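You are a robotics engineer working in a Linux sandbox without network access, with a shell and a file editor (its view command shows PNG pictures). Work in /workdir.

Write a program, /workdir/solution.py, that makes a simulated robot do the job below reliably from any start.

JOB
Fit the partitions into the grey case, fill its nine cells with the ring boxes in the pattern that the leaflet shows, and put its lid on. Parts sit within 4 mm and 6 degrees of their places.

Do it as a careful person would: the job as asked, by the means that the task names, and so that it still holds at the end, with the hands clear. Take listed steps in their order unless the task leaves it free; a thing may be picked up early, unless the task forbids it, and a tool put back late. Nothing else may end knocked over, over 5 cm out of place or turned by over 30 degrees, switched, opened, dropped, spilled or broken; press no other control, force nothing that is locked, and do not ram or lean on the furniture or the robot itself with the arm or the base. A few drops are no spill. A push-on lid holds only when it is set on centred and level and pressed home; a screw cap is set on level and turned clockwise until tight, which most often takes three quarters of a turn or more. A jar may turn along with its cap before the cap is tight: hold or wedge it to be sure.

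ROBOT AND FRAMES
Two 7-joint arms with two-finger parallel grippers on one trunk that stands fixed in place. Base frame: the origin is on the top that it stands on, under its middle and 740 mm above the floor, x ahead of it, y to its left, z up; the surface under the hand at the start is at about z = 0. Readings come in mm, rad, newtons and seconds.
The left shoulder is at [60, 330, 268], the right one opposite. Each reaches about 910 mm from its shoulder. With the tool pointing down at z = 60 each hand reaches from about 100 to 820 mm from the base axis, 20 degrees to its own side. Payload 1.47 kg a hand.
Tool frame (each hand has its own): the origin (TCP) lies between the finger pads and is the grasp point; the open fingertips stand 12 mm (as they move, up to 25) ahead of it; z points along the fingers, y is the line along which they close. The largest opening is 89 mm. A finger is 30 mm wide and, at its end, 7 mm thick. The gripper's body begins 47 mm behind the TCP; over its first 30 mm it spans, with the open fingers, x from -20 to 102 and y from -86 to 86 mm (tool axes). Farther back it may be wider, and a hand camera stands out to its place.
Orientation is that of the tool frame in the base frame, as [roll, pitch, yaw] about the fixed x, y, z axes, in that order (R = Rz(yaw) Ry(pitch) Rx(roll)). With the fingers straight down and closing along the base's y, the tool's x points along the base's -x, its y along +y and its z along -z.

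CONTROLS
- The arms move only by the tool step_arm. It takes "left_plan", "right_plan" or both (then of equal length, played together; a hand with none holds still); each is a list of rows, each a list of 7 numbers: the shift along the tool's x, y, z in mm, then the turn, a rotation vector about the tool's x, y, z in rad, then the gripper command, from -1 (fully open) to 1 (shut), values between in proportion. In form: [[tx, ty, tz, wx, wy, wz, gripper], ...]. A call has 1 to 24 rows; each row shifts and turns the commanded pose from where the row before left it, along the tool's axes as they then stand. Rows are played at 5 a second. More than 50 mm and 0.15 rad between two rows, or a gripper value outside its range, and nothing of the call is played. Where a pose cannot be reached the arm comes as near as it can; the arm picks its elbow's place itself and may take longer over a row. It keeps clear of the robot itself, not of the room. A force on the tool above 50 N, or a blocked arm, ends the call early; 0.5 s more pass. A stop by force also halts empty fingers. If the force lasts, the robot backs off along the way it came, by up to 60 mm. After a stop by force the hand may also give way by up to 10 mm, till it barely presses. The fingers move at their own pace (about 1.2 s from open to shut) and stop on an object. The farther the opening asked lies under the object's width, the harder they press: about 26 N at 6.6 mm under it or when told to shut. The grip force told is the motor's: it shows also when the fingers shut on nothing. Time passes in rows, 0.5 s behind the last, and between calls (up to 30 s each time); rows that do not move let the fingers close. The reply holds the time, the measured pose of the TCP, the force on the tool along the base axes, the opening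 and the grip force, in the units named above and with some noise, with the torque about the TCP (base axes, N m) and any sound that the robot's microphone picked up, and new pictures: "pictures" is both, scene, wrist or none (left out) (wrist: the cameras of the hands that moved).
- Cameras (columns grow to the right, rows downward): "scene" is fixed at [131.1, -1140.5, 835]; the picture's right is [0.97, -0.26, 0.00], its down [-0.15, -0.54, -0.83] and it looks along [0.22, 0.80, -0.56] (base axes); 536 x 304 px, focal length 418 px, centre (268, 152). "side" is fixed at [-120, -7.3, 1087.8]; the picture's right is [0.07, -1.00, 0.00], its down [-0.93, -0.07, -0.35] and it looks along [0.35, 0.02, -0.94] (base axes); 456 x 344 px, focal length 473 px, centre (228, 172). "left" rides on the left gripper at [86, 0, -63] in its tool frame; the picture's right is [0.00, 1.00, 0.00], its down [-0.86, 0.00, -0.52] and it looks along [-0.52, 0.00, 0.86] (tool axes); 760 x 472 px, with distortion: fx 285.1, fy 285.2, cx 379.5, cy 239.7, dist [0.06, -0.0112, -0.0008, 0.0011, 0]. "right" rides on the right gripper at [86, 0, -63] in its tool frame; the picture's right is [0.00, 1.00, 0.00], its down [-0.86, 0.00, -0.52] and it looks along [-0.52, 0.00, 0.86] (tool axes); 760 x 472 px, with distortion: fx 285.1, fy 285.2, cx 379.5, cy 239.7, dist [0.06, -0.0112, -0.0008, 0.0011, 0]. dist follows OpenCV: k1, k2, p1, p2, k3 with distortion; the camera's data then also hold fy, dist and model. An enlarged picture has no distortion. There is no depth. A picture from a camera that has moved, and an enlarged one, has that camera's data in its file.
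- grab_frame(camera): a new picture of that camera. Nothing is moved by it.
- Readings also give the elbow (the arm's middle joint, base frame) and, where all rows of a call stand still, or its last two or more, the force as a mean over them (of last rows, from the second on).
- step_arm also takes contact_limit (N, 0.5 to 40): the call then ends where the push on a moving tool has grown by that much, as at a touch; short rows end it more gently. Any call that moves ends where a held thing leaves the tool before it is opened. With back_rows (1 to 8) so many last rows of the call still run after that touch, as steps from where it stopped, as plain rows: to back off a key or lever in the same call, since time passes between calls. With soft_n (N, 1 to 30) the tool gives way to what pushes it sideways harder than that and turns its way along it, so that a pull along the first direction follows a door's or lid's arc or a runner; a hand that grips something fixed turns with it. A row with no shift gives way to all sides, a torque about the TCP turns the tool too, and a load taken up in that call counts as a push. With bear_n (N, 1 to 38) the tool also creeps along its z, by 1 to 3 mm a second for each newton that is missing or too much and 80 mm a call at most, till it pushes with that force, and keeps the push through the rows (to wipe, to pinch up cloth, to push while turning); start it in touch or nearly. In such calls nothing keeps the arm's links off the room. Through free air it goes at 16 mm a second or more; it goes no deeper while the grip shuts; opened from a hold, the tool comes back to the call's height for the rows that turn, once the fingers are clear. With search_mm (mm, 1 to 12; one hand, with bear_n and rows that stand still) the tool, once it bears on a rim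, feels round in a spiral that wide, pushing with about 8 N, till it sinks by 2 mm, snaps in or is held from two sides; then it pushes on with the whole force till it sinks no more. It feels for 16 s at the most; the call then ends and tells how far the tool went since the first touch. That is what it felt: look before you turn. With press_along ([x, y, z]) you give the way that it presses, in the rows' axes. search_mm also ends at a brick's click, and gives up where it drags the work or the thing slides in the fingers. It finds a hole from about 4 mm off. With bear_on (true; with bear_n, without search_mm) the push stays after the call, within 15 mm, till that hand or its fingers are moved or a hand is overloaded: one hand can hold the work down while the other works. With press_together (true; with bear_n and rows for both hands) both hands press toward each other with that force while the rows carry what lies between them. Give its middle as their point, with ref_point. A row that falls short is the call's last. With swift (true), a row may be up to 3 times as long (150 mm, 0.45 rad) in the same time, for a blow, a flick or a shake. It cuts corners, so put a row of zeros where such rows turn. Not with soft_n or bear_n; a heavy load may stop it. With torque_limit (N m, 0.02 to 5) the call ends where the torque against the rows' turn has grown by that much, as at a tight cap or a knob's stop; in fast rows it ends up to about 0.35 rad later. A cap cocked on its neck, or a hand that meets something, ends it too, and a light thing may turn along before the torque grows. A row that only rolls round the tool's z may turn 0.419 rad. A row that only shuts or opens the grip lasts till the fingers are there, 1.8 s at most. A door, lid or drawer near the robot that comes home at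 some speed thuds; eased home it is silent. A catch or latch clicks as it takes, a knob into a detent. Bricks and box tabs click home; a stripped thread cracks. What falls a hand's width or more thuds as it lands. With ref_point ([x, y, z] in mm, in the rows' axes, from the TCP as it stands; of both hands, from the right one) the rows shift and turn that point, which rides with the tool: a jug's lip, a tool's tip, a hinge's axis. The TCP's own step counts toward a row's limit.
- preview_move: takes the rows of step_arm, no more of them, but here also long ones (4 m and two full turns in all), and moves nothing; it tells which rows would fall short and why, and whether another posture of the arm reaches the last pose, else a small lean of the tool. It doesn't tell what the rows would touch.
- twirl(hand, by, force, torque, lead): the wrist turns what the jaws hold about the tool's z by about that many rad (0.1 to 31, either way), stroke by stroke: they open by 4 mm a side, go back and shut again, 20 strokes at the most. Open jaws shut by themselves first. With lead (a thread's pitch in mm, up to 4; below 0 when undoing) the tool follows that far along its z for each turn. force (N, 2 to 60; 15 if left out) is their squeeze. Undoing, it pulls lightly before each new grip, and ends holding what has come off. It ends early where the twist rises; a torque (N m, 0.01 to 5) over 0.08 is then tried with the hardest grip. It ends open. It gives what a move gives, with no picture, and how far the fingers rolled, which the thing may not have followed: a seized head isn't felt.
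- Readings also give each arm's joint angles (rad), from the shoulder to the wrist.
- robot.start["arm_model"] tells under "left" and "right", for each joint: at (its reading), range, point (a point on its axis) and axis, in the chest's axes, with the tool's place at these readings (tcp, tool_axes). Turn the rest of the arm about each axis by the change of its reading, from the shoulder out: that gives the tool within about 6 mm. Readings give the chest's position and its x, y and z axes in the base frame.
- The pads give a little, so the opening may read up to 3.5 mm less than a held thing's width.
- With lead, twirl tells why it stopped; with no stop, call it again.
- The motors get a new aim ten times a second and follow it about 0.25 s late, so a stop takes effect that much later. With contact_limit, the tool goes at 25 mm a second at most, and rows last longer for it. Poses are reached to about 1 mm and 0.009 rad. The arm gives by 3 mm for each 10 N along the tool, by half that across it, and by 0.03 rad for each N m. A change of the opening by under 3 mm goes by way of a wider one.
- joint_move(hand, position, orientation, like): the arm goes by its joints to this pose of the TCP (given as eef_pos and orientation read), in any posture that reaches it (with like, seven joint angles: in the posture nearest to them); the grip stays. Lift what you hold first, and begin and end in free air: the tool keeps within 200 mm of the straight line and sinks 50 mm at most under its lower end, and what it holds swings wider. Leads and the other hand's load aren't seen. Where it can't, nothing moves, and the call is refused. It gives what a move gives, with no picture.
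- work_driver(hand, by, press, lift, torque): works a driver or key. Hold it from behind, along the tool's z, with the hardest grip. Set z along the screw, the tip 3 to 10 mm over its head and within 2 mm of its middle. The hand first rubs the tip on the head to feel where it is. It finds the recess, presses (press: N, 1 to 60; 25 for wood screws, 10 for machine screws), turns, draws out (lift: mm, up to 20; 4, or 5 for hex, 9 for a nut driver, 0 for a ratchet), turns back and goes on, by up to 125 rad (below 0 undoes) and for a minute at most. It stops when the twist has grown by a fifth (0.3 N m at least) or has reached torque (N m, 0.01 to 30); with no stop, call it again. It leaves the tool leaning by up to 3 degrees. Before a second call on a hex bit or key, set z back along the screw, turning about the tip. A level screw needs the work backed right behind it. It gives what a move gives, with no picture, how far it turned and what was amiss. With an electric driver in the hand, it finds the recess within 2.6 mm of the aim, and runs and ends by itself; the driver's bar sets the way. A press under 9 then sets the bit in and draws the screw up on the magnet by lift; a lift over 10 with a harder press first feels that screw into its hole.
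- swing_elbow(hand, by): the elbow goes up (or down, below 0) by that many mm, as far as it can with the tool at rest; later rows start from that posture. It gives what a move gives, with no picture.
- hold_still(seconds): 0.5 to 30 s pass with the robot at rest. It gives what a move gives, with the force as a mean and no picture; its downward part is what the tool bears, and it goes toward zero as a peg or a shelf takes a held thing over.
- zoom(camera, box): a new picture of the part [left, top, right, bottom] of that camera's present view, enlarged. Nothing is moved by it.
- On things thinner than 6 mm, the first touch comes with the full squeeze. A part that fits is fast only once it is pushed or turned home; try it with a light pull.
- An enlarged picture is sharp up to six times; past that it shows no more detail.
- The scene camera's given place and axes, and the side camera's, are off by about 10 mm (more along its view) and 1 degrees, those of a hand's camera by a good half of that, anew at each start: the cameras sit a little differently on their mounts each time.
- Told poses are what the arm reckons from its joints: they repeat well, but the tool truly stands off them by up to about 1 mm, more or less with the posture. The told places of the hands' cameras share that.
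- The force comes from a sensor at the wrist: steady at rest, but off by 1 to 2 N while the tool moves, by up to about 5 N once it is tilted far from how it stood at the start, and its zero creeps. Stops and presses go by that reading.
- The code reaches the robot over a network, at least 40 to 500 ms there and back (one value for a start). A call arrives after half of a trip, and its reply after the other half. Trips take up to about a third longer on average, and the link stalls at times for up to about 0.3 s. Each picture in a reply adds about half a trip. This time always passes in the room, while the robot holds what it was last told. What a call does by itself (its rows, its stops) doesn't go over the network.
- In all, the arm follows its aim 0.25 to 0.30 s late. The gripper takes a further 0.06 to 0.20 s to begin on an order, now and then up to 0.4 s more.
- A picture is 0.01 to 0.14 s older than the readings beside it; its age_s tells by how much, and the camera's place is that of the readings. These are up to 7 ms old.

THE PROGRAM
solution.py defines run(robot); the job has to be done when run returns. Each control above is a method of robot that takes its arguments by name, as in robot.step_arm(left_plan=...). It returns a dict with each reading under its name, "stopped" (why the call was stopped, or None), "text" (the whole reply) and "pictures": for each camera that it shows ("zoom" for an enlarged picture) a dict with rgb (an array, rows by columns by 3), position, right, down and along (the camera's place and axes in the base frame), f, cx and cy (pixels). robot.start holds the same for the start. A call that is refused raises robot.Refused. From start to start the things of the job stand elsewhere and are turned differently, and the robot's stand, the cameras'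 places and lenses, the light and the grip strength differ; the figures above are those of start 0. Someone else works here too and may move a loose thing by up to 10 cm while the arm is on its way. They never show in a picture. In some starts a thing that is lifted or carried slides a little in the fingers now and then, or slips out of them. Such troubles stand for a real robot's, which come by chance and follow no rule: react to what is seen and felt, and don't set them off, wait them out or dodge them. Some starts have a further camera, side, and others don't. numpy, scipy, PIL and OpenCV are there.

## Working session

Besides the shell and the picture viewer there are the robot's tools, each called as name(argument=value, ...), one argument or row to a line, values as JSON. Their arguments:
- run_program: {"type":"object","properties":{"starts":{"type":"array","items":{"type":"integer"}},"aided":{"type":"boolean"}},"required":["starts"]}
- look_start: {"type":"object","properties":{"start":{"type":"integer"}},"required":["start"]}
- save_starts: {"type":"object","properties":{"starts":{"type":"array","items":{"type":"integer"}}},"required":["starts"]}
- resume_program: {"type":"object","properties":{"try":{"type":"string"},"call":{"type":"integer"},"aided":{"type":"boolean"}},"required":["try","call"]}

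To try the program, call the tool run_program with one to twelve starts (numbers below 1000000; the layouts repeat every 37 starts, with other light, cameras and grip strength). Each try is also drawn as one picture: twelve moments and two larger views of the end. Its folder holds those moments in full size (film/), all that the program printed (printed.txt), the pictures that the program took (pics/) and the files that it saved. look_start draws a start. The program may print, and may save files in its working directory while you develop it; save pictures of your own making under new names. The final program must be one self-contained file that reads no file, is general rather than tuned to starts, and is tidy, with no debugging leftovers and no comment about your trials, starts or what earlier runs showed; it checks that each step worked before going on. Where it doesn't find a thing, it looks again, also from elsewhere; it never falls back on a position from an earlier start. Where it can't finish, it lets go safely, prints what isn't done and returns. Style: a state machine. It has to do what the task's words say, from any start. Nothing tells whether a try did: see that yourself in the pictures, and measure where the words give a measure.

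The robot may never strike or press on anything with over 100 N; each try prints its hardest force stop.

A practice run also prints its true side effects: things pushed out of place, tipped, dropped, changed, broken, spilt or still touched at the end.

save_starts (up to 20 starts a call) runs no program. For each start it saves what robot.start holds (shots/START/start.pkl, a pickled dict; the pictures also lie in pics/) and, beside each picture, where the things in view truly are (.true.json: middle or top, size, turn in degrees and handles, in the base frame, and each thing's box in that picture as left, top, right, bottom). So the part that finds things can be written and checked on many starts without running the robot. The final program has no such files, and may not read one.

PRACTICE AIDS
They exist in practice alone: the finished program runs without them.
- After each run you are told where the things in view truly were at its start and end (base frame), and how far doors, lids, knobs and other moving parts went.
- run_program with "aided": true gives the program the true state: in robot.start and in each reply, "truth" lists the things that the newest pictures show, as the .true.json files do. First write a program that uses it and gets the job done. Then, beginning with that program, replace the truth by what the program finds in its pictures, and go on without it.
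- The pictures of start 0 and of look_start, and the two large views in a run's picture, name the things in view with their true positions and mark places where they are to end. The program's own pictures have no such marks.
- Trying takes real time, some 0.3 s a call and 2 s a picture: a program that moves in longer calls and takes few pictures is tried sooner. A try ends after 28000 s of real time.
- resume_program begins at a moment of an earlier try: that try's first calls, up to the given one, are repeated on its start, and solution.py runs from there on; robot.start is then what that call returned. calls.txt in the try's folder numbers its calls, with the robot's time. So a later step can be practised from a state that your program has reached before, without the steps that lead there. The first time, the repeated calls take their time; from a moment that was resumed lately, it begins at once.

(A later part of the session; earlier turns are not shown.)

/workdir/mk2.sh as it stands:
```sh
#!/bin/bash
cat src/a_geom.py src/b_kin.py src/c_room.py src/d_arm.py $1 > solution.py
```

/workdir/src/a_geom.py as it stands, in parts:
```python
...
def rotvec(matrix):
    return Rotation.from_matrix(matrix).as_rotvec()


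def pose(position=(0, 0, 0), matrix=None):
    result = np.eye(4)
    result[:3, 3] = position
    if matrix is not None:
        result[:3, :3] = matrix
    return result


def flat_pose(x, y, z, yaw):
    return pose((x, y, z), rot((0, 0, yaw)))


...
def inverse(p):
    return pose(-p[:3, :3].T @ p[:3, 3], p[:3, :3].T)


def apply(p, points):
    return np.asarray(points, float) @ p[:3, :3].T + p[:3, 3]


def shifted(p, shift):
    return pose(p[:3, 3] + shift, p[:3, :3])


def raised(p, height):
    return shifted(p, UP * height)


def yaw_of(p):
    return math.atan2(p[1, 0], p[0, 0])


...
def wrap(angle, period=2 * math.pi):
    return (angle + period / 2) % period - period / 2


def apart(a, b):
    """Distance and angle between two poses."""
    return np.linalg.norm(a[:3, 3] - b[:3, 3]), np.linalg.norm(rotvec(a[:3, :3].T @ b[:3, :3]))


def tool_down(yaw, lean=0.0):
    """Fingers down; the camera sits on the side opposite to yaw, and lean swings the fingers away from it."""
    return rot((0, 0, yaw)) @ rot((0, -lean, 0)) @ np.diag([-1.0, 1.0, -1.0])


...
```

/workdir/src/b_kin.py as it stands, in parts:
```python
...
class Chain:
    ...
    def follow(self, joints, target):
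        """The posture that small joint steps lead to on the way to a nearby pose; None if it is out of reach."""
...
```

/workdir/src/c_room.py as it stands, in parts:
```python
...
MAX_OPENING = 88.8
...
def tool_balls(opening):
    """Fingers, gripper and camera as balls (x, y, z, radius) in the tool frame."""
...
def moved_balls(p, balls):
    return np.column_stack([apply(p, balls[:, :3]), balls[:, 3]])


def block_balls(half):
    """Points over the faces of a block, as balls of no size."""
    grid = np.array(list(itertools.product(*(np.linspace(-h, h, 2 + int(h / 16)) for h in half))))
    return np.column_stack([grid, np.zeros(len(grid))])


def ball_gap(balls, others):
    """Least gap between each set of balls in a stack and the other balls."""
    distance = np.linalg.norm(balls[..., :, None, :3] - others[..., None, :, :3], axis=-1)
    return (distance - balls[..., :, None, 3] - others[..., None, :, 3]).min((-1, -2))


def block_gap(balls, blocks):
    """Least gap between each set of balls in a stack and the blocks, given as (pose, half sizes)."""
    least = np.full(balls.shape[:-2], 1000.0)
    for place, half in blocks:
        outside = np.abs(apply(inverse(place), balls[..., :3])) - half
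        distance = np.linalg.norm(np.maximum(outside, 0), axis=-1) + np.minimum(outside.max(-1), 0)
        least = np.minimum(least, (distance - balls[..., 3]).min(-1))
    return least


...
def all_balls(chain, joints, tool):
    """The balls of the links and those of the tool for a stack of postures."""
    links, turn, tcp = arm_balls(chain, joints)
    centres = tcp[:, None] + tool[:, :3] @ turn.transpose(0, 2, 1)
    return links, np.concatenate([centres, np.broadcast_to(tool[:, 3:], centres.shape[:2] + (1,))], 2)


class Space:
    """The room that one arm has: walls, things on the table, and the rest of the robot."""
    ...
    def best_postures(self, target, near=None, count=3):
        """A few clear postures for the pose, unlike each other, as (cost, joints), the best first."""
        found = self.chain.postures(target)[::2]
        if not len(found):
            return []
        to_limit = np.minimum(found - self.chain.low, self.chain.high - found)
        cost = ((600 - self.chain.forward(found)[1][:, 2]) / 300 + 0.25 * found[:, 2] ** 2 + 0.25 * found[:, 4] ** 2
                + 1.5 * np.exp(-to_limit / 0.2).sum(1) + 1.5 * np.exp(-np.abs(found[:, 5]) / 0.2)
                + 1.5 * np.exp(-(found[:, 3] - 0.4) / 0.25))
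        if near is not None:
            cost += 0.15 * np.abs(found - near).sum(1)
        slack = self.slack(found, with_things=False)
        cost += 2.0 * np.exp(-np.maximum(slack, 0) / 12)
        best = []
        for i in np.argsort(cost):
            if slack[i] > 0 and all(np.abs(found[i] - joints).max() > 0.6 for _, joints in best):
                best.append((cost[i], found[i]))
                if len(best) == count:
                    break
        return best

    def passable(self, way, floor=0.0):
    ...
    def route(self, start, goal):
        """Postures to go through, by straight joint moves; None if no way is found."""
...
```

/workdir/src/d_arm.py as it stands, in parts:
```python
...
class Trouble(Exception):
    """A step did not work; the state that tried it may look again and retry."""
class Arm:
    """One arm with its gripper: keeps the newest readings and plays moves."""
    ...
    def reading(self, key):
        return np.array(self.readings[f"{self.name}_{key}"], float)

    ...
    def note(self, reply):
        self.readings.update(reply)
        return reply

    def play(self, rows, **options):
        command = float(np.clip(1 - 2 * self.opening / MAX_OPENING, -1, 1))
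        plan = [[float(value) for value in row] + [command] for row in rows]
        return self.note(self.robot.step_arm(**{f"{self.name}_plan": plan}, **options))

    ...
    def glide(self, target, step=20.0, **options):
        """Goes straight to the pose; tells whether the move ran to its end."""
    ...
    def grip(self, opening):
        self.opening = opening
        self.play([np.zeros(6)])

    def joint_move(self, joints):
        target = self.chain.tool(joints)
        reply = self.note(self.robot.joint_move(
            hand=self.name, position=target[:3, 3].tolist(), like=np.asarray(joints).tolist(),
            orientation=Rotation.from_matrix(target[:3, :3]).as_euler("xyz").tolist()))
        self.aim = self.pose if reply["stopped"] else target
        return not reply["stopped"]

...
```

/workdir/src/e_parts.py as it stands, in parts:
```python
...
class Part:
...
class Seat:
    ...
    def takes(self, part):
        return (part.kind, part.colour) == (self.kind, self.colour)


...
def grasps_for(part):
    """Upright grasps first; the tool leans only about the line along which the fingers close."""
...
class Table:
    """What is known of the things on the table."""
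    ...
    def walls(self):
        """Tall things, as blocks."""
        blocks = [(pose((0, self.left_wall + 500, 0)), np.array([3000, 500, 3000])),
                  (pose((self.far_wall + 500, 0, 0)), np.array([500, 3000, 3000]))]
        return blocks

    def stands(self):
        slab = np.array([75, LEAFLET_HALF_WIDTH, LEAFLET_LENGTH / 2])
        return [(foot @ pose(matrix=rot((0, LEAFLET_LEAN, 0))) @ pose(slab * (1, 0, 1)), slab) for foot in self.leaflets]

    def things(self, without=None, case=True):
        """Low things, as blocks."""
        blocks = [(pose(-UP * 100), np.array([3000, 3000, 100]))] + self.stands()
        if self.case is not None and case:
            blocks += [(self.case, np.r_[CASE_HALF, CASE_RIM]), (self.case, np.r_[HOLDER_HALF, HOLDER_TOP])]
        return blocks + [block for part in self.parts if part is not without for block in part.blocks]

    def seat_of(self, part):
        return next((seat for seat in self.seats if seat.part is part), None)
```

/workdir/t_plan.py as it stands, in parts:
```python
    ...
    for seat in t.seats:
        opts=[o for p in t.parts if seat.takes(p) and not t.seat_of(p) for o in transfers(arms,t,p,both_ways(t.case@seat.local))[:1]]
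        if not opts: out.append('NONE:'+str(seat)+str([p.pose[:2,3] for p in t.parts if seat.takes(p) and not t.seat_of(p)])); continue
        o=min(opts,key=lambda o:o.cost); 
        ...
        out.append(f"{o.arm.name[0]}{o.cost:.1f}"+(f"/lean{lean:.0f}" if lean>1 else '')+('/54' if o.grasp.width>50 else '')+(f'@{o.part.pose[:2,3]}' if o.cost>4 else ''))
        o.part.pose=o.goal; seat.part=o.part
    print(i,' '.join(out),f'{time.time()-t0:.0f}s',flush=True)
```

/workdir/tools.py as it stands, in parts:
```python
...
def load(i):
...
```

View /workdir/tmp/m1.png

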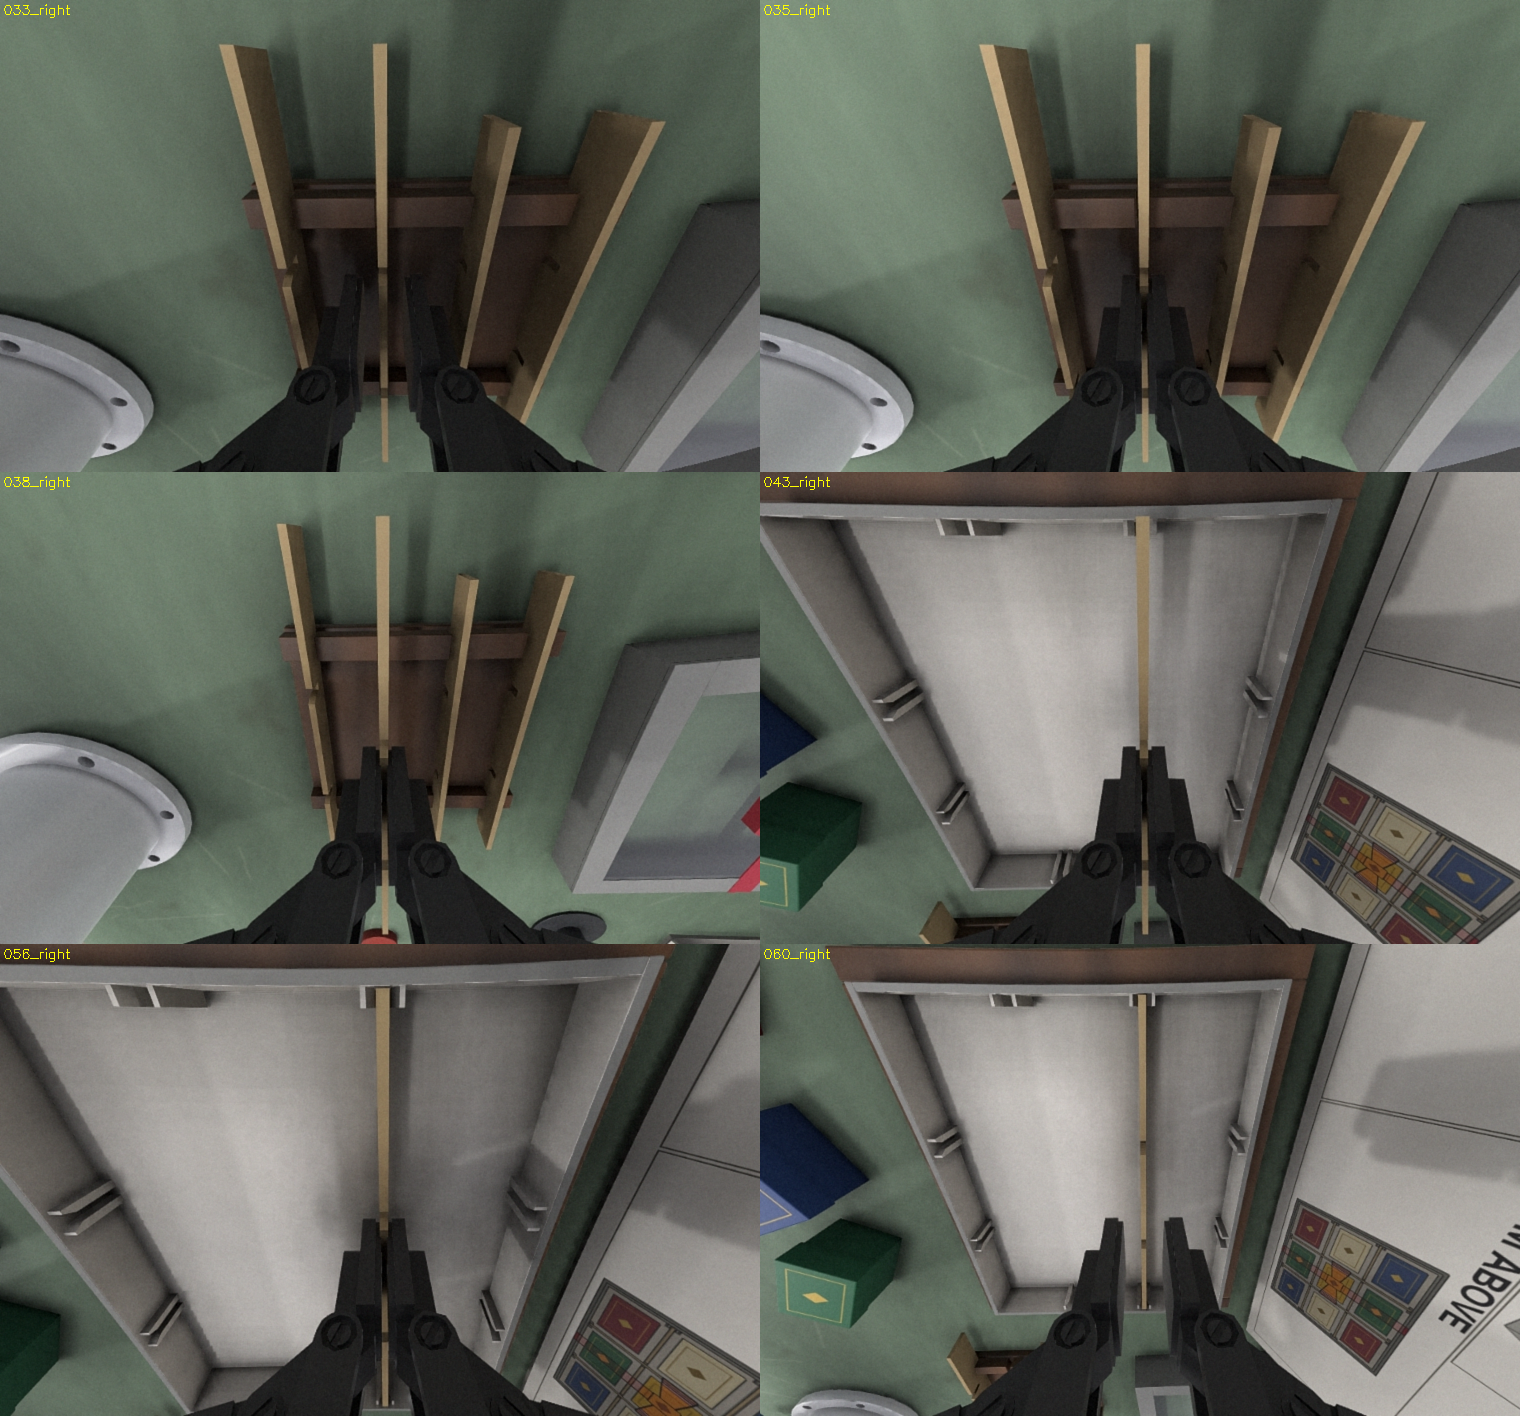

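View /workdir/tmp/m2.png

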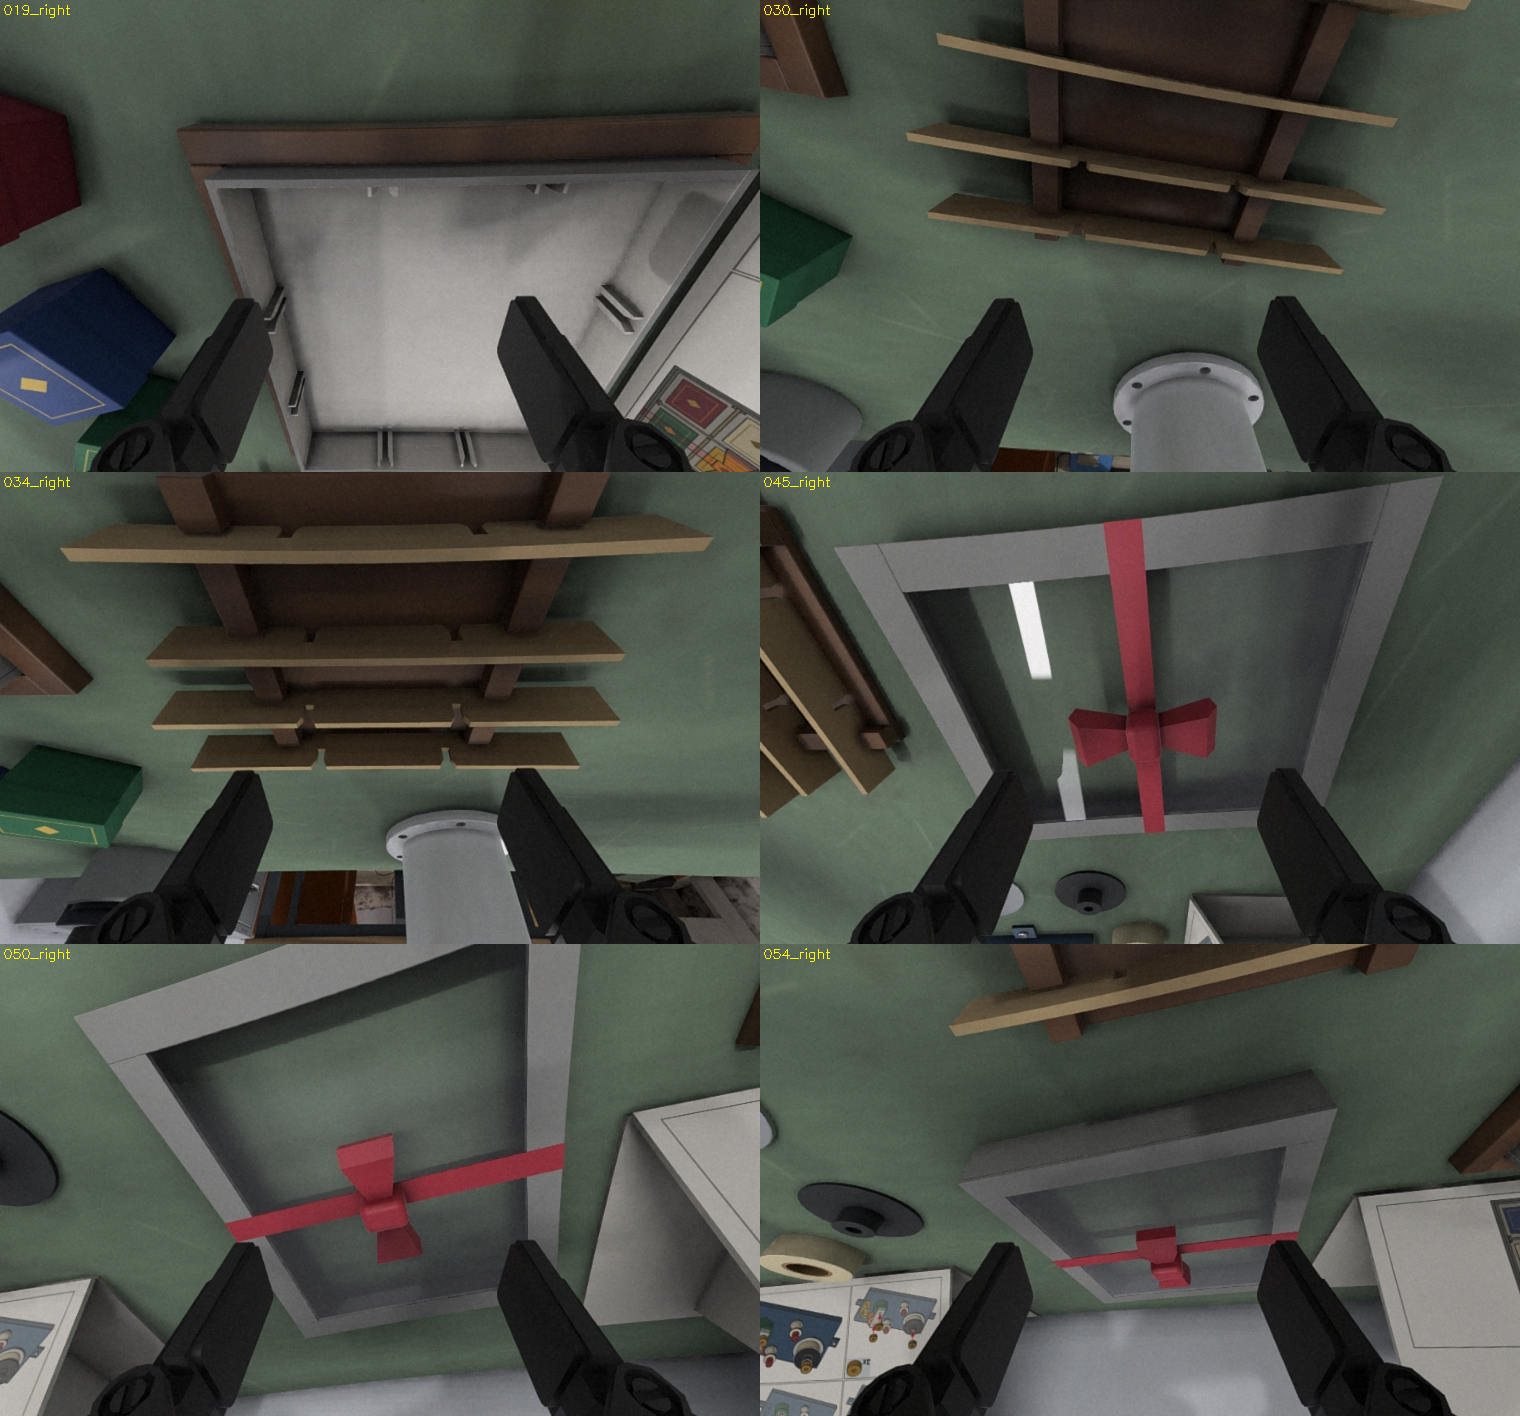

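```bash
cd /workdir; python3 - <<'E'
import re
p='src/a_geom.py'; s=open(p).read()
s=s.replace("    return Rotation.from_matrix(matrix).as_rotvec()\n","""    skew = np.array([matrix[2, 1] - matrix[1, 2], matrix[0, 2] - matrix[2, 0], matrix[1, 0] - matrix[0, 1]]) / 2
    sine, cosine = math.sqrt(skew @ skew), (np.trace(matrix) - 1) / 2
    if cosine < 0:
        return Rotation.from_matrix(matrix).as_rotvec()
    return skew * (math.atan2(sine, cosine) / sine if sine > 1e-9 else 1.0)
""")
open(p,'w').write(s)
p='src/c_room.py'; s=open(p).read()
s=s.replace("""    distance = np.linalg.norm(balls[..., :, None, :3] - others[..., None, :, :3], axis=-1)
    return (distance - balls[..., :, None, 3] - others[..., None, :, 3]).min((-1, -2))
""","""    a, b = balls[..., :3], others[..., :3]
    square = (a * a).sum(-1)[..., :, None] + (b * b).sum(-1)[..., None, :] - 2 * a @ np.swapaxes(b, -1, -2)
    return ((np.sqrt(np.abs(square)) - others[..., None, :, 3]).min(-1) - balls[..., 3]).min(-1)
""")
s=s.replace("""    for place, half in blocks:
        outside = np.abs(apply(inverse(place), balls[..., :3])) - half
        distance = np.linalg.norm(np.maximum(outside, 0), axis=-1) + np.minimum(outside.max(-1), 0)
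        least = np.minimum(least, (distance - balls[..., 3]).min(-1))
    return least
""","""    flat = balls.reshape(-1, 4).T.copy()
    for place, half in blocks:
        outside = np.abs(place[:3, :3].T @ (flat[:3] - place[:3, 3:])) - half[:, None]
        distance = np.sqrt((np.maximum(outside, 0) ** 2).sum(0)) + np.minimum(outside.max(0), 0)
        least = np.minimum(least, (distance - flat[3]).reshape(balls.shape[:-1]).min(-1))
    return least
""")
s=s.replace("""        slack = self.slack(found, with_things=False)
        cost += 2.0 * np.exp(-np.maximum(slack, 0) / 12)
        best = []
        for i in np.argsort(cost):
            if slack[i] > 0 and all(np.abs(found[i] - joints).max() > 0.6 for _, joints in best):
                best.append((cost[i], found[i]))
                if len(best) == count:
                    break
        return best
""","""        keep = cost < cost.min() + 3.5
        found, cost = found[keep], cost[keep]
        slack = self.slack(found, with_things=False)
        cost = np.where(slack > 0, cost + 2.0 * np.exp(-np.maximum(slack, 0) / 12), np.inf)
        best = []
        while len(best) < count and np.isfinite(cost.min()):
            best.append((cost.min(), found[cost.argmin()]))
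            cost[np.abs(found - best[-1][1]).max(1) < 0.6] = np.inf
        return best
""")
open(p,'w').write(s)
E
cat > src/f_plan.py <<'E'


# ---------------------------------------------------------------- planning a transfer

HOVER = 75.0


def space_for(arm, other, table, tool=None, without=None, other_joints=None):
    other_joints = other.joints if other_joints is None else other_joints
    balls = np.vstack([part[0] for part in all_balls(other.chain, other_joints, other.balls)])
    return Space(arm.chain, arm.balls if tool is None else tool, table.walls(), table.things(without), balls)


def shaft(space, low, height, near=None):
    """A posture at that height over a pose from which the tool can go straight down to it, as (cost, joints)."""
    for cost, joints in space.best_postures(low, near):
        way = [joints]
        for share in (0.33, 0.67, 1.0):
            if way[-1] is not None:
                way.append(space.chain.follow(way[-1], raised(low, height * share)))
        if way[-1] is not None and space.slack(np.array(way), with_things=False).min() > 0:
            return cost, way[-1]
    return math.inf, None


def finger_gap(tool_pose, openings, blocks):
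    """Least gap between the tool and the blocks on its way straight down to a pose."""
    balls = np.vstack([tool_balls(opening) for opening in openings])
    return block_gap(np.array([moved_balls(raised(tool_pose, height), balls) for height in (0, 10, 20, 35, 60)]), blocks).min()


class Transfer:
    """One arm takes one part, with one grasp, to one pose."""

    def __init__(self, cost, arm, part, grasp, goal, over_part, over_goal):
        self.cost, self.arm, self.part, self.grasp, self.goal = cost, arm, part, grasp, goal
        self.over_part, self.over_goal = over_part, over_goal
        self.seat = None


def best_transfer(arms, table, part, goals, limit=math.inf):
    """The best way to bring the part to one of the poses, or None. The first arm is preferred, the idle one parked."""
    best = None
    around = table.things(without=part)
    around_goal = table.things(without=part, case=part.kind == "box")
    for grasp in sorted(grasps_for(part), key=lambda grasp: grasp.cost):
        if grasp.cost + 1.5 > limit:
            break
        pick = part.pose @ grasp.local
        gap = finger_gap(pick, (grasp.opening, grasp.width), around)
        if gap < 0.8:
            continue
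        base = grasp.cost + max(0.0, 4 - gap) / 3 + max(0.0, 20 - finger_gap(pick, (grasp.opening,), table.stands())) / 10
        drops = [(goal, goal @ grasp.local) for goal in goals
                 if finger_gap(goal @ grasp.local, (grasp.width + 6,), around_goal) > 0.8]
        for swap, (arm, other) in zip((0.0, 0.8), itertools.permutations(arms)):
            if not drops or base + swap + 1.5 > limit:
                continue
            space = space_for(arm, other, table, tool_balls(grasp.opening), part, other.parking)
            start_cost, start = shaft(space, pick, HOVER)
            for goal, drop in drops:
                cost = base + swap + start_cost + max(0.0, 20 - finger_gap(drop, (grasp.width + 6,), table.stands())) / 10
                if cost + 0.7 < limit:
                    end_cost, end = shaft(space, drop, HOVER * 0.7, start)
                    if cost + end_cost < limit:
                        limit = cost + end_cost
                        best = Transfer(limit, arm, part, grasp, goal, start, end)
    return best


def both_ways(goal):
    return [goal, goal @ flat_pose(0, 0, 0, math.pi)]
E
python3 - <<'E'
p='/workdir/t_plan.py'; s=open(p).read()
s=s.replace("""        opts=[o for p in t.parts if seat.takes(p) and not t.seat_of(p) for o in transfers(arms,t,p,both_ways(t.case@seat.local))[:1]]
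""","""        opts=[]
        for p in t.parts:
            if seat.takes(p) and not t.seat_of(p):
                o=best_transfer(arms,t,p,both_ways(t.case@seat.local),opts[-1].cost if opts else math.inf)
                if o: opts.append(o)
""").replace("o.part.pose=o.goal;","arms.sort(key=lambda a:a is not o.arm); o.part.pose=o.goal;")
open(p,'w').write(s)
E
export OMP_NUM_THREADS=1 OPENBLAS_NUM_THREADS=1; python3 -m cProfile -s tottime t_plan.py 0 20 | head -28
```

```text
0 l1.3 l1.3 l1.5 l1.5 l1.2 l0.9 l1.5 l1.5 l1.0 l1.1 l1.8 r2.6 r1.4 r0.8 1s
20 l2.1 l3.1 l1.8 l2.2 l1.4 l1.2 l1.7 l1.3 l1.4 l1.7 l4.0/lean26 l3.3 l4.5/lean26@[111. 466.] l1.5 3s
         1803915 function calls (1787709 primitive calls) in 4.831 seconds

   Ordered by: internal time

   ncalls  tottime  percall  cumtime  percall filename:lineno(function)
     1815    1.384    0.001    1.666    0.001 <string>:44(ball_gap)
    47619    0.371    0.000    0.371    0.000 {method 'reduce' of 'numpy.ufunc' objects}
     1559    0.244    0.000    0.389    0.000 <string>:51(block_gap)
    88/85    0.217    0.002    0.227    0.003 {built-in method _imp.create_dynamic}
    28641    0.163    0.000    0.184    0.000 <string>:4(turns)
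      367    0.146    0.000    0.326    0.001 <string>:47(postures)
     3777    0.127    0.000    0.373    0.000 <string>:35(forward)
      882    0.101    0.000    0.680    0.001 <string>:78(follow)
      605    0.093    0.000    2.122    0.004 <string>:89(slack)
     6779    0.073    0.000    0.082    0.000 shape_base.py:380(stack)
      967    0.071    0.000    0.071    0.000 {method 'read' of '_io.BufferedReader' objects}
     6052    0.063    0.000    0.063    0.000 {Rodrigues}
     3252    0.062    0.000    0.207    0.000 numeric.py:1556(cross)
      800    0.052    0.000    0.266    0.000 <string>:73(all_balls)
      800    0.051    0.000    0.205    0.000 <string>:62(arm_balls)
      367    0.050    0.000    2.397    0.007 <string>:103(best_postures)
    19512    0.049    0.000    0.077    0.000 numeric.py:1420(normalize_axis_tuple)
      488    0.046    0.000    0.046    0.000 {built-in method marshal.loads}
     3188    0.045    0.000    0.061    0.000 _index_tricks_impl.py:344(__getitem__)
    13945    0.039    0.000    0.054    0.000 _twodim_base_impl.py:176(eye)
    31331    0.038    0.000    0.038    0.000 {built-in method numpy.array}
```

```bash
cd /workdir; export OMP_NUM_THREADS=1 OPENBLAS_NUM_THREADS=1; python3 t_plan.py $(seq 0 36); python3 - <<'E'
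from tools import *
for i in range(37):
    s,T=load(i); c=[x['centre'] for x in T if x['name']=='trade case']
    print(i,c,s['left_eef_pos'],np.round(s['left_orientation'],1),s['right_eef_pos'],np.round(s['right_orientation'],1),list(s['pictures']))
E
```

```text
0 l1.3 l1.3 l1.5 l1.5 l1.2 l0.9 l1.5 l1.5 l1.0 l1.1 l1.8 r2.6 r1.4 r0.8 1s
1 l1.6 l1.6 l1.7 l1.9 l0.9 l2.2 l1.3 l1.1 l1.1 r2.0 r1.1 r1.7 l1.9 r1.7 1s
2 l2.5 l2.6 r2.4 r2.1 r0.9 r1.1 r1.0 r1.3 r1.3 r1.9 r1.5 r1.8 r2.0 r1.3 1s
3 l1.3 l1.6 l1.5 l1.4 l1.1 l1.2 l1.5 l1.3 l1.5 r2.1 r1.2 l2.5 r2.6 r1.0 1s
4 l1.6 l1.6 l1.8 l1.9 l1.4 l1.3 l1.3 l1.0 l1.0 l1.6 r2.0 r1.3 r3.9/54 r0.9 1s
5 l2.5 l2.6 r2.4 r2.1 r1.7 r0.9 r1.3 r0.9 r1.3 r1.9 r1.1 r1.1 r2.0 r1.1 1s
6 l1.4 l1.5 l2.0 l1.4 l2.1 l1.1 r2.0 l2.0 l1.4 l4.1@[133. 464.] l3.0/lean14 r1.9 r1.4 r1.2 1s
7 l1.3 l1.5 l2.0 l1.4 l1.0 l1.3 l1.1 l1.3 l3.4/54 r1.9 r2.3 r1.6 l4.9@[109. 462.] l1.5 1s
8 l1.4 l1.5 l1.3 l1.3 l1.3 l1.4 l1.4 l1.9 l1.4 l3.8 l1.2 l1.4 l1.2 r1.7 1s
9 l1.6 l1.6 l1.8 l1.9 l0.9 l1.1 l1.4 r2.0 l2.1 r2.0 l2.8 l0.9 l2.1 r1.7 1s
10 l1.6 l1.6 l1.8 l1.9 l0.9 l1.1 l1.5 l1.1 l1.1 l2.1 l1.5 r1.9 r1.5 r1.1 1s
11 l1.6 l1.6 l1.8 l1.9 l0.9 l1.3 l1.4 l0.9 l1.5 l2.0 r1.9 r1.4 r2.0 r0.8 1s
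12 l2.5 l2.6 r2.4 r2.1 r1.0 r1.9 r1.1 r1.2 r1.1 r3.9/lean14 l2.6 l1.0 l1.5 r2.1 1s
13 l1.3 l1.5 l1.8 l1.4 l0.8 l1.2 l1.5 l1.5 l1.1 r1.8 r2.1 r1.6 l3.7/lean14 l1.6 1s
14 l1.3 l1.6 l1.5 l1.4 l1.3 l1.1 l1.6 l1.3 r2.2 r1.2 r3.6/lean14 r1.4 r2.5 r0.9 1s
15 l1.3 l1.3 l1.5 l1.5 l1.1 l1.3 l2.0 l1.4 l1.2 l1.8 l2.3 r1.8 l4.1/lean14@[ 83. -53.] r1.8 1s
16 l2.5 l3.2 l3.2/lean14 l3.2/lean14 l1.0 l1.1 l1.3 l1.3 r2.8 r1.9 r1.2 l2.5 r3.5 r1.1 1s
17 l1.4 l1.5 l1.3 l1.3 l1.4 l0.9 r2.1 r1.3 l1.9 l1.4 r2.1 r1.7 l2.8 r1.7 1s
18 l1.6 l1.6 l1.8 l1.9 l0.9 l1.0 l1.9 l1.5 l1.3 r3.0 r1.0 r1.3 r1.3 r1.0 1s
19 l1.6 l1.6 l1.8 l1.9 l1.3 l1.6 l2.0 r1.6 r1.3 r3.9/lean14 r1.5 r1.7 r1.1 r1.3 1s
20 l2.1 l3.1 l1.8 l2.2 l1.4 l1.2 l1.7 l1.3 l1.4 l1.7 l4.0/lean26 l3.3 l4.5/lean26@[111. 466.] l1.5 2s
21 l1.3 l1.6 l1.5 l1.4 l1.5 r2.0 r1.2 r1.9 r1.2 l2.1 r2.5 l3.6/lean14 r1.9 r1.0 1s
22 l1.6 l1.6 l1.8 l1.9 l1.2 l0.9 r2.2 r1.0 l2.4 r2.1 l3.5 l2.6 l0.8 r1.9 1s
23 l1.4 l1.5 l1.3 l1.3 l1.5 l1.0 r1.9 r1.3 r0.9 r1.7 l4.6@[186. 443.] l1.2 l1.0 r1.7 1s
24 l1.6 l2.5 l1.7 l1.7 l1.0 l1.3 l1.3 l1.1 l1.0 r2.5 r1.1 r3.4/54 l3.6/lean14 r1.7 1s
25 l1.6 l1.6 l1.8 l1.9 l1.1 l0.9 l1.3 l1.1 l1.4 r2.2 r1.9 l2.4 l1.4 r1.7 1s
26 l1.6 l1.6 l1.8 l1.9 l1.2 l1.1 l1.1 l1.0 r1.8 r1.8 r0.9 r1.5 r1.9 r0.9 1s
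27 l1.6 l1.6 l1.8 l1.9 l1.2 l1.2 l1.2 l1.0 l1.0 l2.7 l1.5 l1.3 l1.4 r1.7 1s
28 l1.3 l1.3 l1.5 l1.5 l1.2 l1.3 l1.2 l1.0 l1.4 l1.1 r1.9 l3.6/lean14 l1.5 r1.8 1s
29 l1.3 l1.6 l1.5 l1.4 r3.0/54 l2.0 l1.9 l1.1 l1.2 l1.8 r2.0 l2.4 l4.4/lean26@[140. 448.] r1.7 1s
30 l1.6 l2.6 l1.7 l1.7 l1.4 l1.1 r2.5 r1.0 r1.3 r1.5 r2.3 l2.9 l2.2/54 r1.7 1s
31 l1.6 l1.6 l1.8 l1.9 l0.9 l1.0 l1.2 l1.1 l1.3 l2.2 l1.3 r2.2 r1.6 r0.9 1s
32 l1.3 l1.6 l1.5 l1.4 l2.5 l1.0 l1.4 l1.6 l1.1 r2.6 r1.3 r1.9 r3.1/54 r1.4 1s
33 l1.6 l1.6 l1.8 l1.9 l1.4 l1.1 l1.5 l1.4 l1.3 r2.4 r1.0 r1.5 l2.5 r1.7 1s
34 l1.6 l1.6 l1.8 l1.9 l1.4 l1.2 l1.5 l0.9 l1.3 r2.7 l3.1 l2.1 l1.9 r1.7 1s
35 l1.3 l1.6 l1.5 l1.4 l1.8 l1.4 l1.3 l1.4 l3.6/lean14 l1.5 r2.1 r1.3 r1.6 r0.9 1s
36 l1.6 l1.6 l1.8 l1.9 l0.9 l1.1 r2.2 r0.9 r1.1 r3.5/lean14 r1.5 r0.9 r3.2/54 r0.8 1s
0 [[365.0, -10.0, 13.0]] [381.9, 261.2, 306.7] [-3.1  0.  -3.1] [434.7, -158.2, 237.9] [-3.1  0.  -3.1] ['scene', 'right', 'left', 'side']
1 [[365.0, -60.0, 13.0]] [451.5, 104.5, 265.7] [3.1 0.  3.1] [448.0, -322.9, 283.3] [-3.1  0.  -3.1] ['scene', 'right', 'left', 'side']
2 [[365.0, -110.0, 13.0]] [445.5, 123.1, 261.1] [ 3.1 -0.   3.1] [339.5, -196.0, 342.1] [-3.1  0.  -3.1] ['scene', 'right', 'left', 'side']
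3 [[315.0, -10.0, 13.0]] [450.3, 105.2, 238.0] [ 3.1  0.  -3.1] [333.8, -204.7, 346.1] [ 3.1  0.  -3.1] ['scene', 'right', 'left', 'side']
4 [[365.0, -60.0, 13.0]] [382.5, 85.4, 316.4] [-3.1  0.   3.1] [468.5, -245.7, 245.4] [-3.1  0.   3.1] ['scene', 'right', 'left', 'side']
5 [[365.0, -110.0, 13.0]] [460.6, 46.2, 245.3] [3.1 0.  3.1] [360.8, -290.0, 328.2] [ 3.1  0.  -3.1] ['scene', 'right', 'left', 'side']
6 [[365.0, 140.0, 13.0]] [374.6, 441.5, 309.1] [ 3.1  0.  -3.1] [389.6, 38.6, 289.2] [-3.1  0.   3.1] ['scene', 'right', 'left', 'side']
7 [[365.0, 140.0, 13.0]] [407.9, 494.4, 262.4] [ 3.1  0.  -3.1] [457.6, 70.3, 274.1] [3.1 0.  3.1] ['scene', 'right', 'left', 'side']
8 [[365.0, 40.0, 13.0]] [418.1, 198.6, 277.3] [-3.1  0.  -3.1] [484.6, -96.3, 245.1] [ 3.1  0.  -3.1] ['scene', 'right', 'left', 'side']
9 [[365.0, -60.0, 13.0]] [419.0, 196.5, 316.2] [ 3.1  0.  -3.1] [439.7, -143.7, 237.8] [3.1 0.  3.1] ['scene', 'right', 'left', 'side']
10 [[365.0, -60.0, 13.0]] [379.9, 95.6, 309.5] [ 3.1  0.  -3.1] [431.9, -319.2, 253.5] [-3.1 -0.  -3.1] ['scene', 'right', 'left', 'side']
11 [[365.0, -60.0, 13.0]] [428.7, 173.9, 306.7] [-3.1  0.   3.1] [418.0, -198.6, 310.4] [ 3.1  0.  -3.1] ['scene', 'right', 'left', 'side']
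12 [[365.0, -110.0, 13.0]] [430.6, 170.1, 242.7] [3.1 0.  3.1] [549.9, -330.4, 243.0] [ 3.1  0.  -3.1] ['scene', 'right', 'left', 'side']
13 [[365.0, 140.0, 13.0]] [391.0, 508.1, 280.0] [-3.1  0.  -3.1] [390.3, 31.5, 314.2] [ 3.1  0.  -3.1] ['scene', 'right', 'left', 'side']
14 [[315.0, -10.0, 13.0]] [396.5, 237.2, 336.8] [3.1 0.  3.1] [382.7, -82.3, 302.0] [ 3.1  0.  -3.1] ['scene', 'right', 'left', 'side']
15 [[365.0, -10.0, 13.0]] [370.6, 126.0, 304.3] [3.1 0.  3.1] [415.7, -203.0, 295.5] [-3.1  0.  -3.1] ['scene', 'right', 'left', 'side']
16 [[315.0, -110.0, 13.0]] [384.5, 73.2, 320.5] [3.1 0.  3.1] [339.1, -196.5, 345.9] [ 3.1  0.  -3.1] ['scene', 'right', 'left', 'side']
17 [[365.0, 40.0, 13.0]] [457.9, 232.4, 296.4] [-3.1  0.   3.1] [447.2, -119.8, 249.0] [-3.1  0.   3.1] ['scene', 'right', 'left', 'side']
18 [[365.0, -60.0, 13.0]] [379.8, 96.0, 312.9] [ 3.1  0.  -3.1] [375.0, -271.2, 313.5] [-3.1  0.  -3.1] ['scene', 'right', 'left', 'side']
19 [[365.0, -60.0, 13.0]] [363.0, 145.8, 345.5] [-3.1 -0.   3.1] [342.9, -188.8, 341.1] [ 3.1 -0.   3.1] ['scene', 'right', 'left', 'side']
20 [] [68.4, 730.2, 312.8] [ 3.1  0.  -3.1] [462.9, 0.0, 343.3] [-3.1  0.   3.1] ['scene', 'right', 'left', 'side']
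21 [[315.0, -10.0, 13.0]] [407.8, 304.9, 268.3] [3.1 0.  3.1] [454.2, -89.8, 240.5] [-3.1  0.   3.1] ['scene', 'right', 'left', 'side']
22 [[365.0, -60.0, 13.0]] [413.0, 208.3, 313.5] [-3.1  0.  -3.1] [439.0, -146.3, 259.5] [3.1 0.  3.1] ['scene', 'right', 'left', 'side']
23 [[365.0, 40.0, 13.0]] [345.8, 307.7, 331.6] [-3.1  0.  -3.1] [462.7, 14.9, 258.9] [-3.1 -0.   3.1] ['scene', 'right', 'left', 'side']
24 [[315.0, -60.0, 13.0]] [457.5, 70.6, 256.3] [ 3.1 -0.  -3.1] [440.5, -391.8, 317.9] [-3.1  0.   3.1] ['scene', 'right', 'left', 'side']
25 [[365.0, -60.0, 13.0]] [382.0, 86.2, 312.6] [3.1 0.  3.1] [406.3, -222.9, 262.2] [3.1 0.  3.1] ['scene', 'right', 'left', 'side']
26 [[365.0, -60.0, 13.0]] [540.4, 55.1, 273.5] [-3.1  0.  -3.1] [368.8, -279.2, 312.9] [-3.1  0.  -3.1] ['scene', 'right', 'left', 'side']
27 [[365.0, -60.0, 13.0]] [387.8, 55.8, 288.8] [3.1 0.  3.1] [402.7, -228.1, 304.5] [-3.1  0.  -3.1] ['scene', 'right', 'left', 'side']
28 [[365.0, -10.0, 13.0]] [364.9, 140.2, 341.0] [3.1 0.  3.1] [433.7, -161.5, 266.8] [3.1 0.  3.1] ['scene', 'right', 'left', 'side']
29 [[315.0, -10.0, 13.0]] [443.2, 132.8, 238.8] [-3.1  0.  -3.1] [406.8, -221.1, 255.7] [-3.1  0.  -3.1] ['scene', 'right', 'left', 'side']
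30 [[315.0, -60.0, 13.0]] [419.1, 196.8, 276.6] [ 3.1 -0.  -3.1] [549.6, -330.4, 276.9] [-3.1  0.   3.1] ['scene', 'right', 'left', 'side']
31 [[365.0, -60.0, 13.0]] [436.6, 153.9, 271.3] [ 3.1  0.  -3.1] [425.2, -181.8, 252.0] [ 3.1  0.  -3.1] ['scene', 'right', 'left', 'side']
32 [[315.0, -10.0, 13.0]] [395.1, 241.1, 299.7] [-3.1  0.   3.1] [446.0, -123.2, 262.0] [-3.1  0.  -3.1] ['scene', 'right', 'left', 'side']
33 [[365.0, -60.0, 13.0]] [384.4, 72.6, 309.5] [ 3.1 -0.  -3.1] [370.8, -276.4, 345.4] [-3.1  0.   3.1] ['scene', 'right', 'left', 'side']
34 [[365.0, -60.0, 13.0]] [388.1, 52.3, 319.2] [-3.1  0.   3.1] [404.9, -224.6, 267.8] [ 3.1  0.  -3.1] ['scene', 'right', 'left', 'side']
35 [[315.0, -10.0, 13.0]] [443.1, 134.6, 278.0] [ 3.1  0.  -3.1] [416.0, -202.5, 281.3] [ 3.1 -0.   3.1] ['scene', 'right', 'left', 'side']
36 [[365.0, -60.0, 13.0]] [446.7, 119.8, 244.0] [-3.1 -0.  -3.1] [440.1, -246.1, 321.9] [3.1 0.  3.1] ['scene', 'right', 'left', 'side']
```

```bash
cd /workdir; df -h /workdir | tail -1; cat > e6.py <<'E'


import pickle, time
class Aided:
    def __init__(self, robot):
        self.robot=robot; self.rd=dict(robot.start)
        self.arms=[Arm(robot,h,self.rd) for h in ('left','right')]
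        self.t=Table(); self.log=[]
        t=self.t; T=robot.start['truth']
        if not any(x['name']=='trade case' for x in T):
            T=T+[dict(name='trade case',centre=[315,390,13],yaw=-90),dict(name='case leaflet',centre=[574,470,133],yaw=-90)]
        for x in T:
            c=x['centre']; a=math.radians(x['yaw'])
            if x['name']=='trade case': t.case=flat_pose(c[0],c[1],0,a+math.pi/2)
            elif x['name']=='case leaflet': t.leaflets.append(flat_pose(c[0],c[1],0,a+math.pi/2)@pose((-96,0,0)))
        t.left_wall=t.case[1,3]+595; t.far_wall=t.case[0,3]+375
        t.leaflets.append(t.case@pose((175,-715,0)))
        self.absorb(T)
    def conv(self,x):
        n=x['name']; c=x['centre']; a=math.radians(x['yaw'])
        if 'partition' in n: return Part(n.split()[0],flat_pose(*c,a))
        if 'ring box' in n: return Part('box',flat_pose(*c,a),n.split()[0])
        if 'lid' in n: return Part('lid',flat_pose(c[0],c[1],c[2]-10,a))
    def absorb(self,T):
        for x in T:
            p=self.conv(x)
            if p and not any(str(q)==str(p) and np.linalg.norm(q.pose[:3,3]-p.pose[:3,3])<30 for q in self.t.parts): self.t.parts.append(p)
    def other(self,a): return self.arms[self.arms[0] is a]
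    def st(self,tag,a):
        p=a.pose
        print(f"  {tag} {a.name[0]} t{self.rd['t']:.0f}",p[:3,3].round(1),'err',(p[:3,3]-a.aim[:3,3]).round(1),'F',a.reading('contact_force'),'T',a.reading('wrist_torque'),'w',a.width,(self.rd['stopped'] or '')[:150],[l for l in self.rd['text'].split('\n') if 'sound' in l.lower() or 'heard' in l.lower()])
    def look(self,a,label,part=None):
        r=self.robot.grab_frame(camera=a.name); p=r['pictures'][a.name]
        self.log.append(dict(label=label,arm=a.name,tool=a.pose,width=a.width,truth=r['truth'],cam={k:v for k,v in p.items() if k!='rgb'},part=part and str(part),expect=part and part.pose))
        pickle.dump(self.log,open('log.pkl','wb'))
        return r['truth']
    def near(self,T,part,at):
        c=[(np.linalg.norm(p.pose[:3,3]-at[:3,3]),i,p,x) for i,x in enumerate(T) for p in [self.conv(x)] if p and str(p)==str(part)]
        if not c: return None,None
        _,_,p,x=min(c); q=p.pose
        if abs(wrap(yaw_of(q)-yaw_of(at)))>math.pi/2: q=q@flat_pose(0,0,0,math.pi)
        return q,x
    def travel(self,a,q,without=None):
        sp=space_for(a,self.other(a),self.t,without=without); t0=time.time()
        way=sp.route(a.joints,q)
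        if way is None: print('NO ROUTE',a.joints,q); raise Trouble('no route')
        legs=[l for s,g in zip([a.joints]+way,way) for l in a.legs(s,g)]
        if len(legs)>1 or time.time()-t0>1: print('  legs',len(legs),f'{time.time()-t0:.1f}s')
        for l in legs:
            try: ok=a.joint_move(l)
            except self.robot.Refused as e: print('REFUSED',e,a.joints.round(2),l.round(2)); raise Trouble('refused')
            if not ok: self.st('JM STOP',a); return False
            if np.abs(a.joints-l).max()>0.2: print('  posture differs',a.joints.round(2),l.round(2))
        return True
    def park(self,a):
        if np.abs(a.joints-a.parking).max()>0.3: self.travel(a,a.parking)
    def view(self,a,point,h,yaws,label,lean=0):
        sp=space_for(a,self.other(a),self.t); c=[]
        for y in yaws:
            d=np.array([math.cos(y),math.sin(y),0]); T=pose(np.r_[point[:2],h]-d*(0.36*(h+63)-86),tool_down(y,lean))
            if finger_gap(T,(a.width,),self.t.things())>12: c+=sp.best_postures(T,a.joints,1)
        if not c: print('no view',label,a.name); return
        self.travel(a,min(c,key=lambda x:x[0])[1]); self.absorb(self.look(a,label))
    def go(self):
        t=self.t; L,R=self.arms
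        self.park(L)
        c=t.case[:3,3]
        for a in (R,L):
            self.park(self.other(a))
            b=math.atan2(c[1]-a.chain.shoulder[1],c[0]-a.chain.shoulder[0])
            for y,h in ((0,290),(math.pi/2,180),(-math.pi/2,180),(0,120)): self.view(a,c,h,[y],'calib')
            for p in ([(-30,-270),(-200,-50)] if a is R else [(-200,200),(50,300)]): self.view(a,c[:2]+p,290,np.arange(8)*math.pi/4,'survey')
        print('parts',len(t.parts))
        for seat in t.seats:
            for attempt in range(4):
                try:
                    if self.do(seat): break
                except Trouble as e:
                    print('TROUBLE',e)
                    if 'lost' in str(e) or 'route' in str(e) or 'refused' in str(e): return
            else: return
    def do(self,seat):
        t=self.t; best=None
        for p in t.parts:
            if seat.takes(p) and not t.seat_of(p):
                best=best_transfer(self.arms,t,p,both_ways(t.case@seat.local),best.cost if best else math.inf) or best
        if not best: print('no plan',seat); return False
        a,p,g=best.arm,best.part,best.grasp; self.arms.sort(key=lambda x:x is not a)
        print(seat,a.name,f'cost {best.cost:.1f} lean {math.degrees(math.acos(-g.local[2,2])):.0f} width {g.width}',p.pose[:3,3])
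        self.park(self.other(a)); a.grip(g.opening); self.travel(a,best.over_part)
        q,x=self.near(self.look(a,'over',p),p,p.pose)
        if q is None: print('  NOT SEEN'); self.view(a,p.pose[:3,3],290,np.arange(8)*math.pi/4,'search'); t.parts.remove(p); return False
        d=apart(q,p.pose); p.pose=q
        if d[0]>3 or d[1]>0.05: print('  MOVED',d,x); return False
        pick=p.pose@g.local
        if not a.glide(pick,step=10,contact_limit=6): self.st('HIT',a); print(self.near(self.look(a,'hit',p),p,p.pose)[1]); a.glide(raised(a.aim,70)); return False
        q,x=self.near(self.look(a,'down',p),p,p.pose)
        if q is None or apart(q,p.pose)[0]>3: print('  MOVED LATE',x); a.glide(raised(a.aim,70)); return False
        a.grip(0); self.st('closed',a)
        held=inverse(a.pose)@p.pose
        ok=a.glide(raised(pick,58 if p.kind!='lid' else 65),step=10,contact_limit=15)
        def inhand(label):
            T=self.look(a,label,p); e=a.pose@held; q,x=self.near(T,p,e)
            if x: print('   ',label,'off',(inverse(e)@q)[:3,3].round(1),round(math.degrees(wrap(yaw_of(q)-yaw_of(e))),1),'tilt',x['tilt'],x['foot_top_z'],x['size'] if x['tilt'] else '')
            else: print('   ',label,'not seen')
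            return q
        if not ok: self.st('LIFT STOP',a)
        inhand('lifted')
        a.load=moved_balls(held,block_balls(p.half))
        if ok: ok=self.travel(a,best.over_goal,without=p)
        if not ok:
            print(self.rd['text']); a.note(self.robot.hold_still(seconds=1)); inhand('lost'); a.load=a.load[:0]; a.grip(MAX_OPENING); a.glide(raised(a.aim,80)); q,x=self.near(self.look(a,'lost2',p),p,a.pose); print(x)
            if x and x['tilt']<5: p.pose=q; return False
            raise Trouble('lost')
        goal=best.goal; drop=goal@inverse(held)
        clear={'box':26,'lid':30}.get(p.kind,28)
        a.glide(raised(drop,clear if p.kind!='box' else 45),step=10,contact_limit=6)
        q=inhand('hover')
        if q is not None:
            e=a.pose@held; off=q[:3,3]-e[:3,3]
            if np.linalg.norm(off)>1.5: print('  SLID',off); drop=shifted(drop,-off); a.glide(raised(drop,clear))
        ok=a.glide(raised(drop,-4),step=3,contact_limit=5); self.st('lowered',a); gap=a.pose[2,3]-drop[2,3]; print('    gap',round(gap,1))
        if p.kind=='lid':
            inhand('lowered')
            a.play([np.zeros(6)]*8,bear_n=20); a.aim=a.pose; self.st('pressed',a); print('    gap',a.pose[2,3]-drop[2,3]); inhand('pressed')
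        a.load=a.load[:0]; a.grip(g.width+7); a.glide(raised(a.aim,60),step=15)
        p.pose=goal; seat.part=p
        q,x=self.near(self.look(a,'placed',p),p,goal)
        print('    placed',x and ((inverse(goal)@q)[:3,3].round(1),x['yaw'],x['tilt'],x['foot_top_z']))
        return True
def run(robot):
    np.set_printoptions(precision=2,suppress=True,linewidth=200)
    Aided(robot).go()
E
cat src/a_geom.py src/b_kin.py src/c_room.py src/d_arm.py src/e_parts.py src/f_plan.py e6.py > solution.py
```

```text
/dev/vda        252G  1.6G   80G   2% /
```

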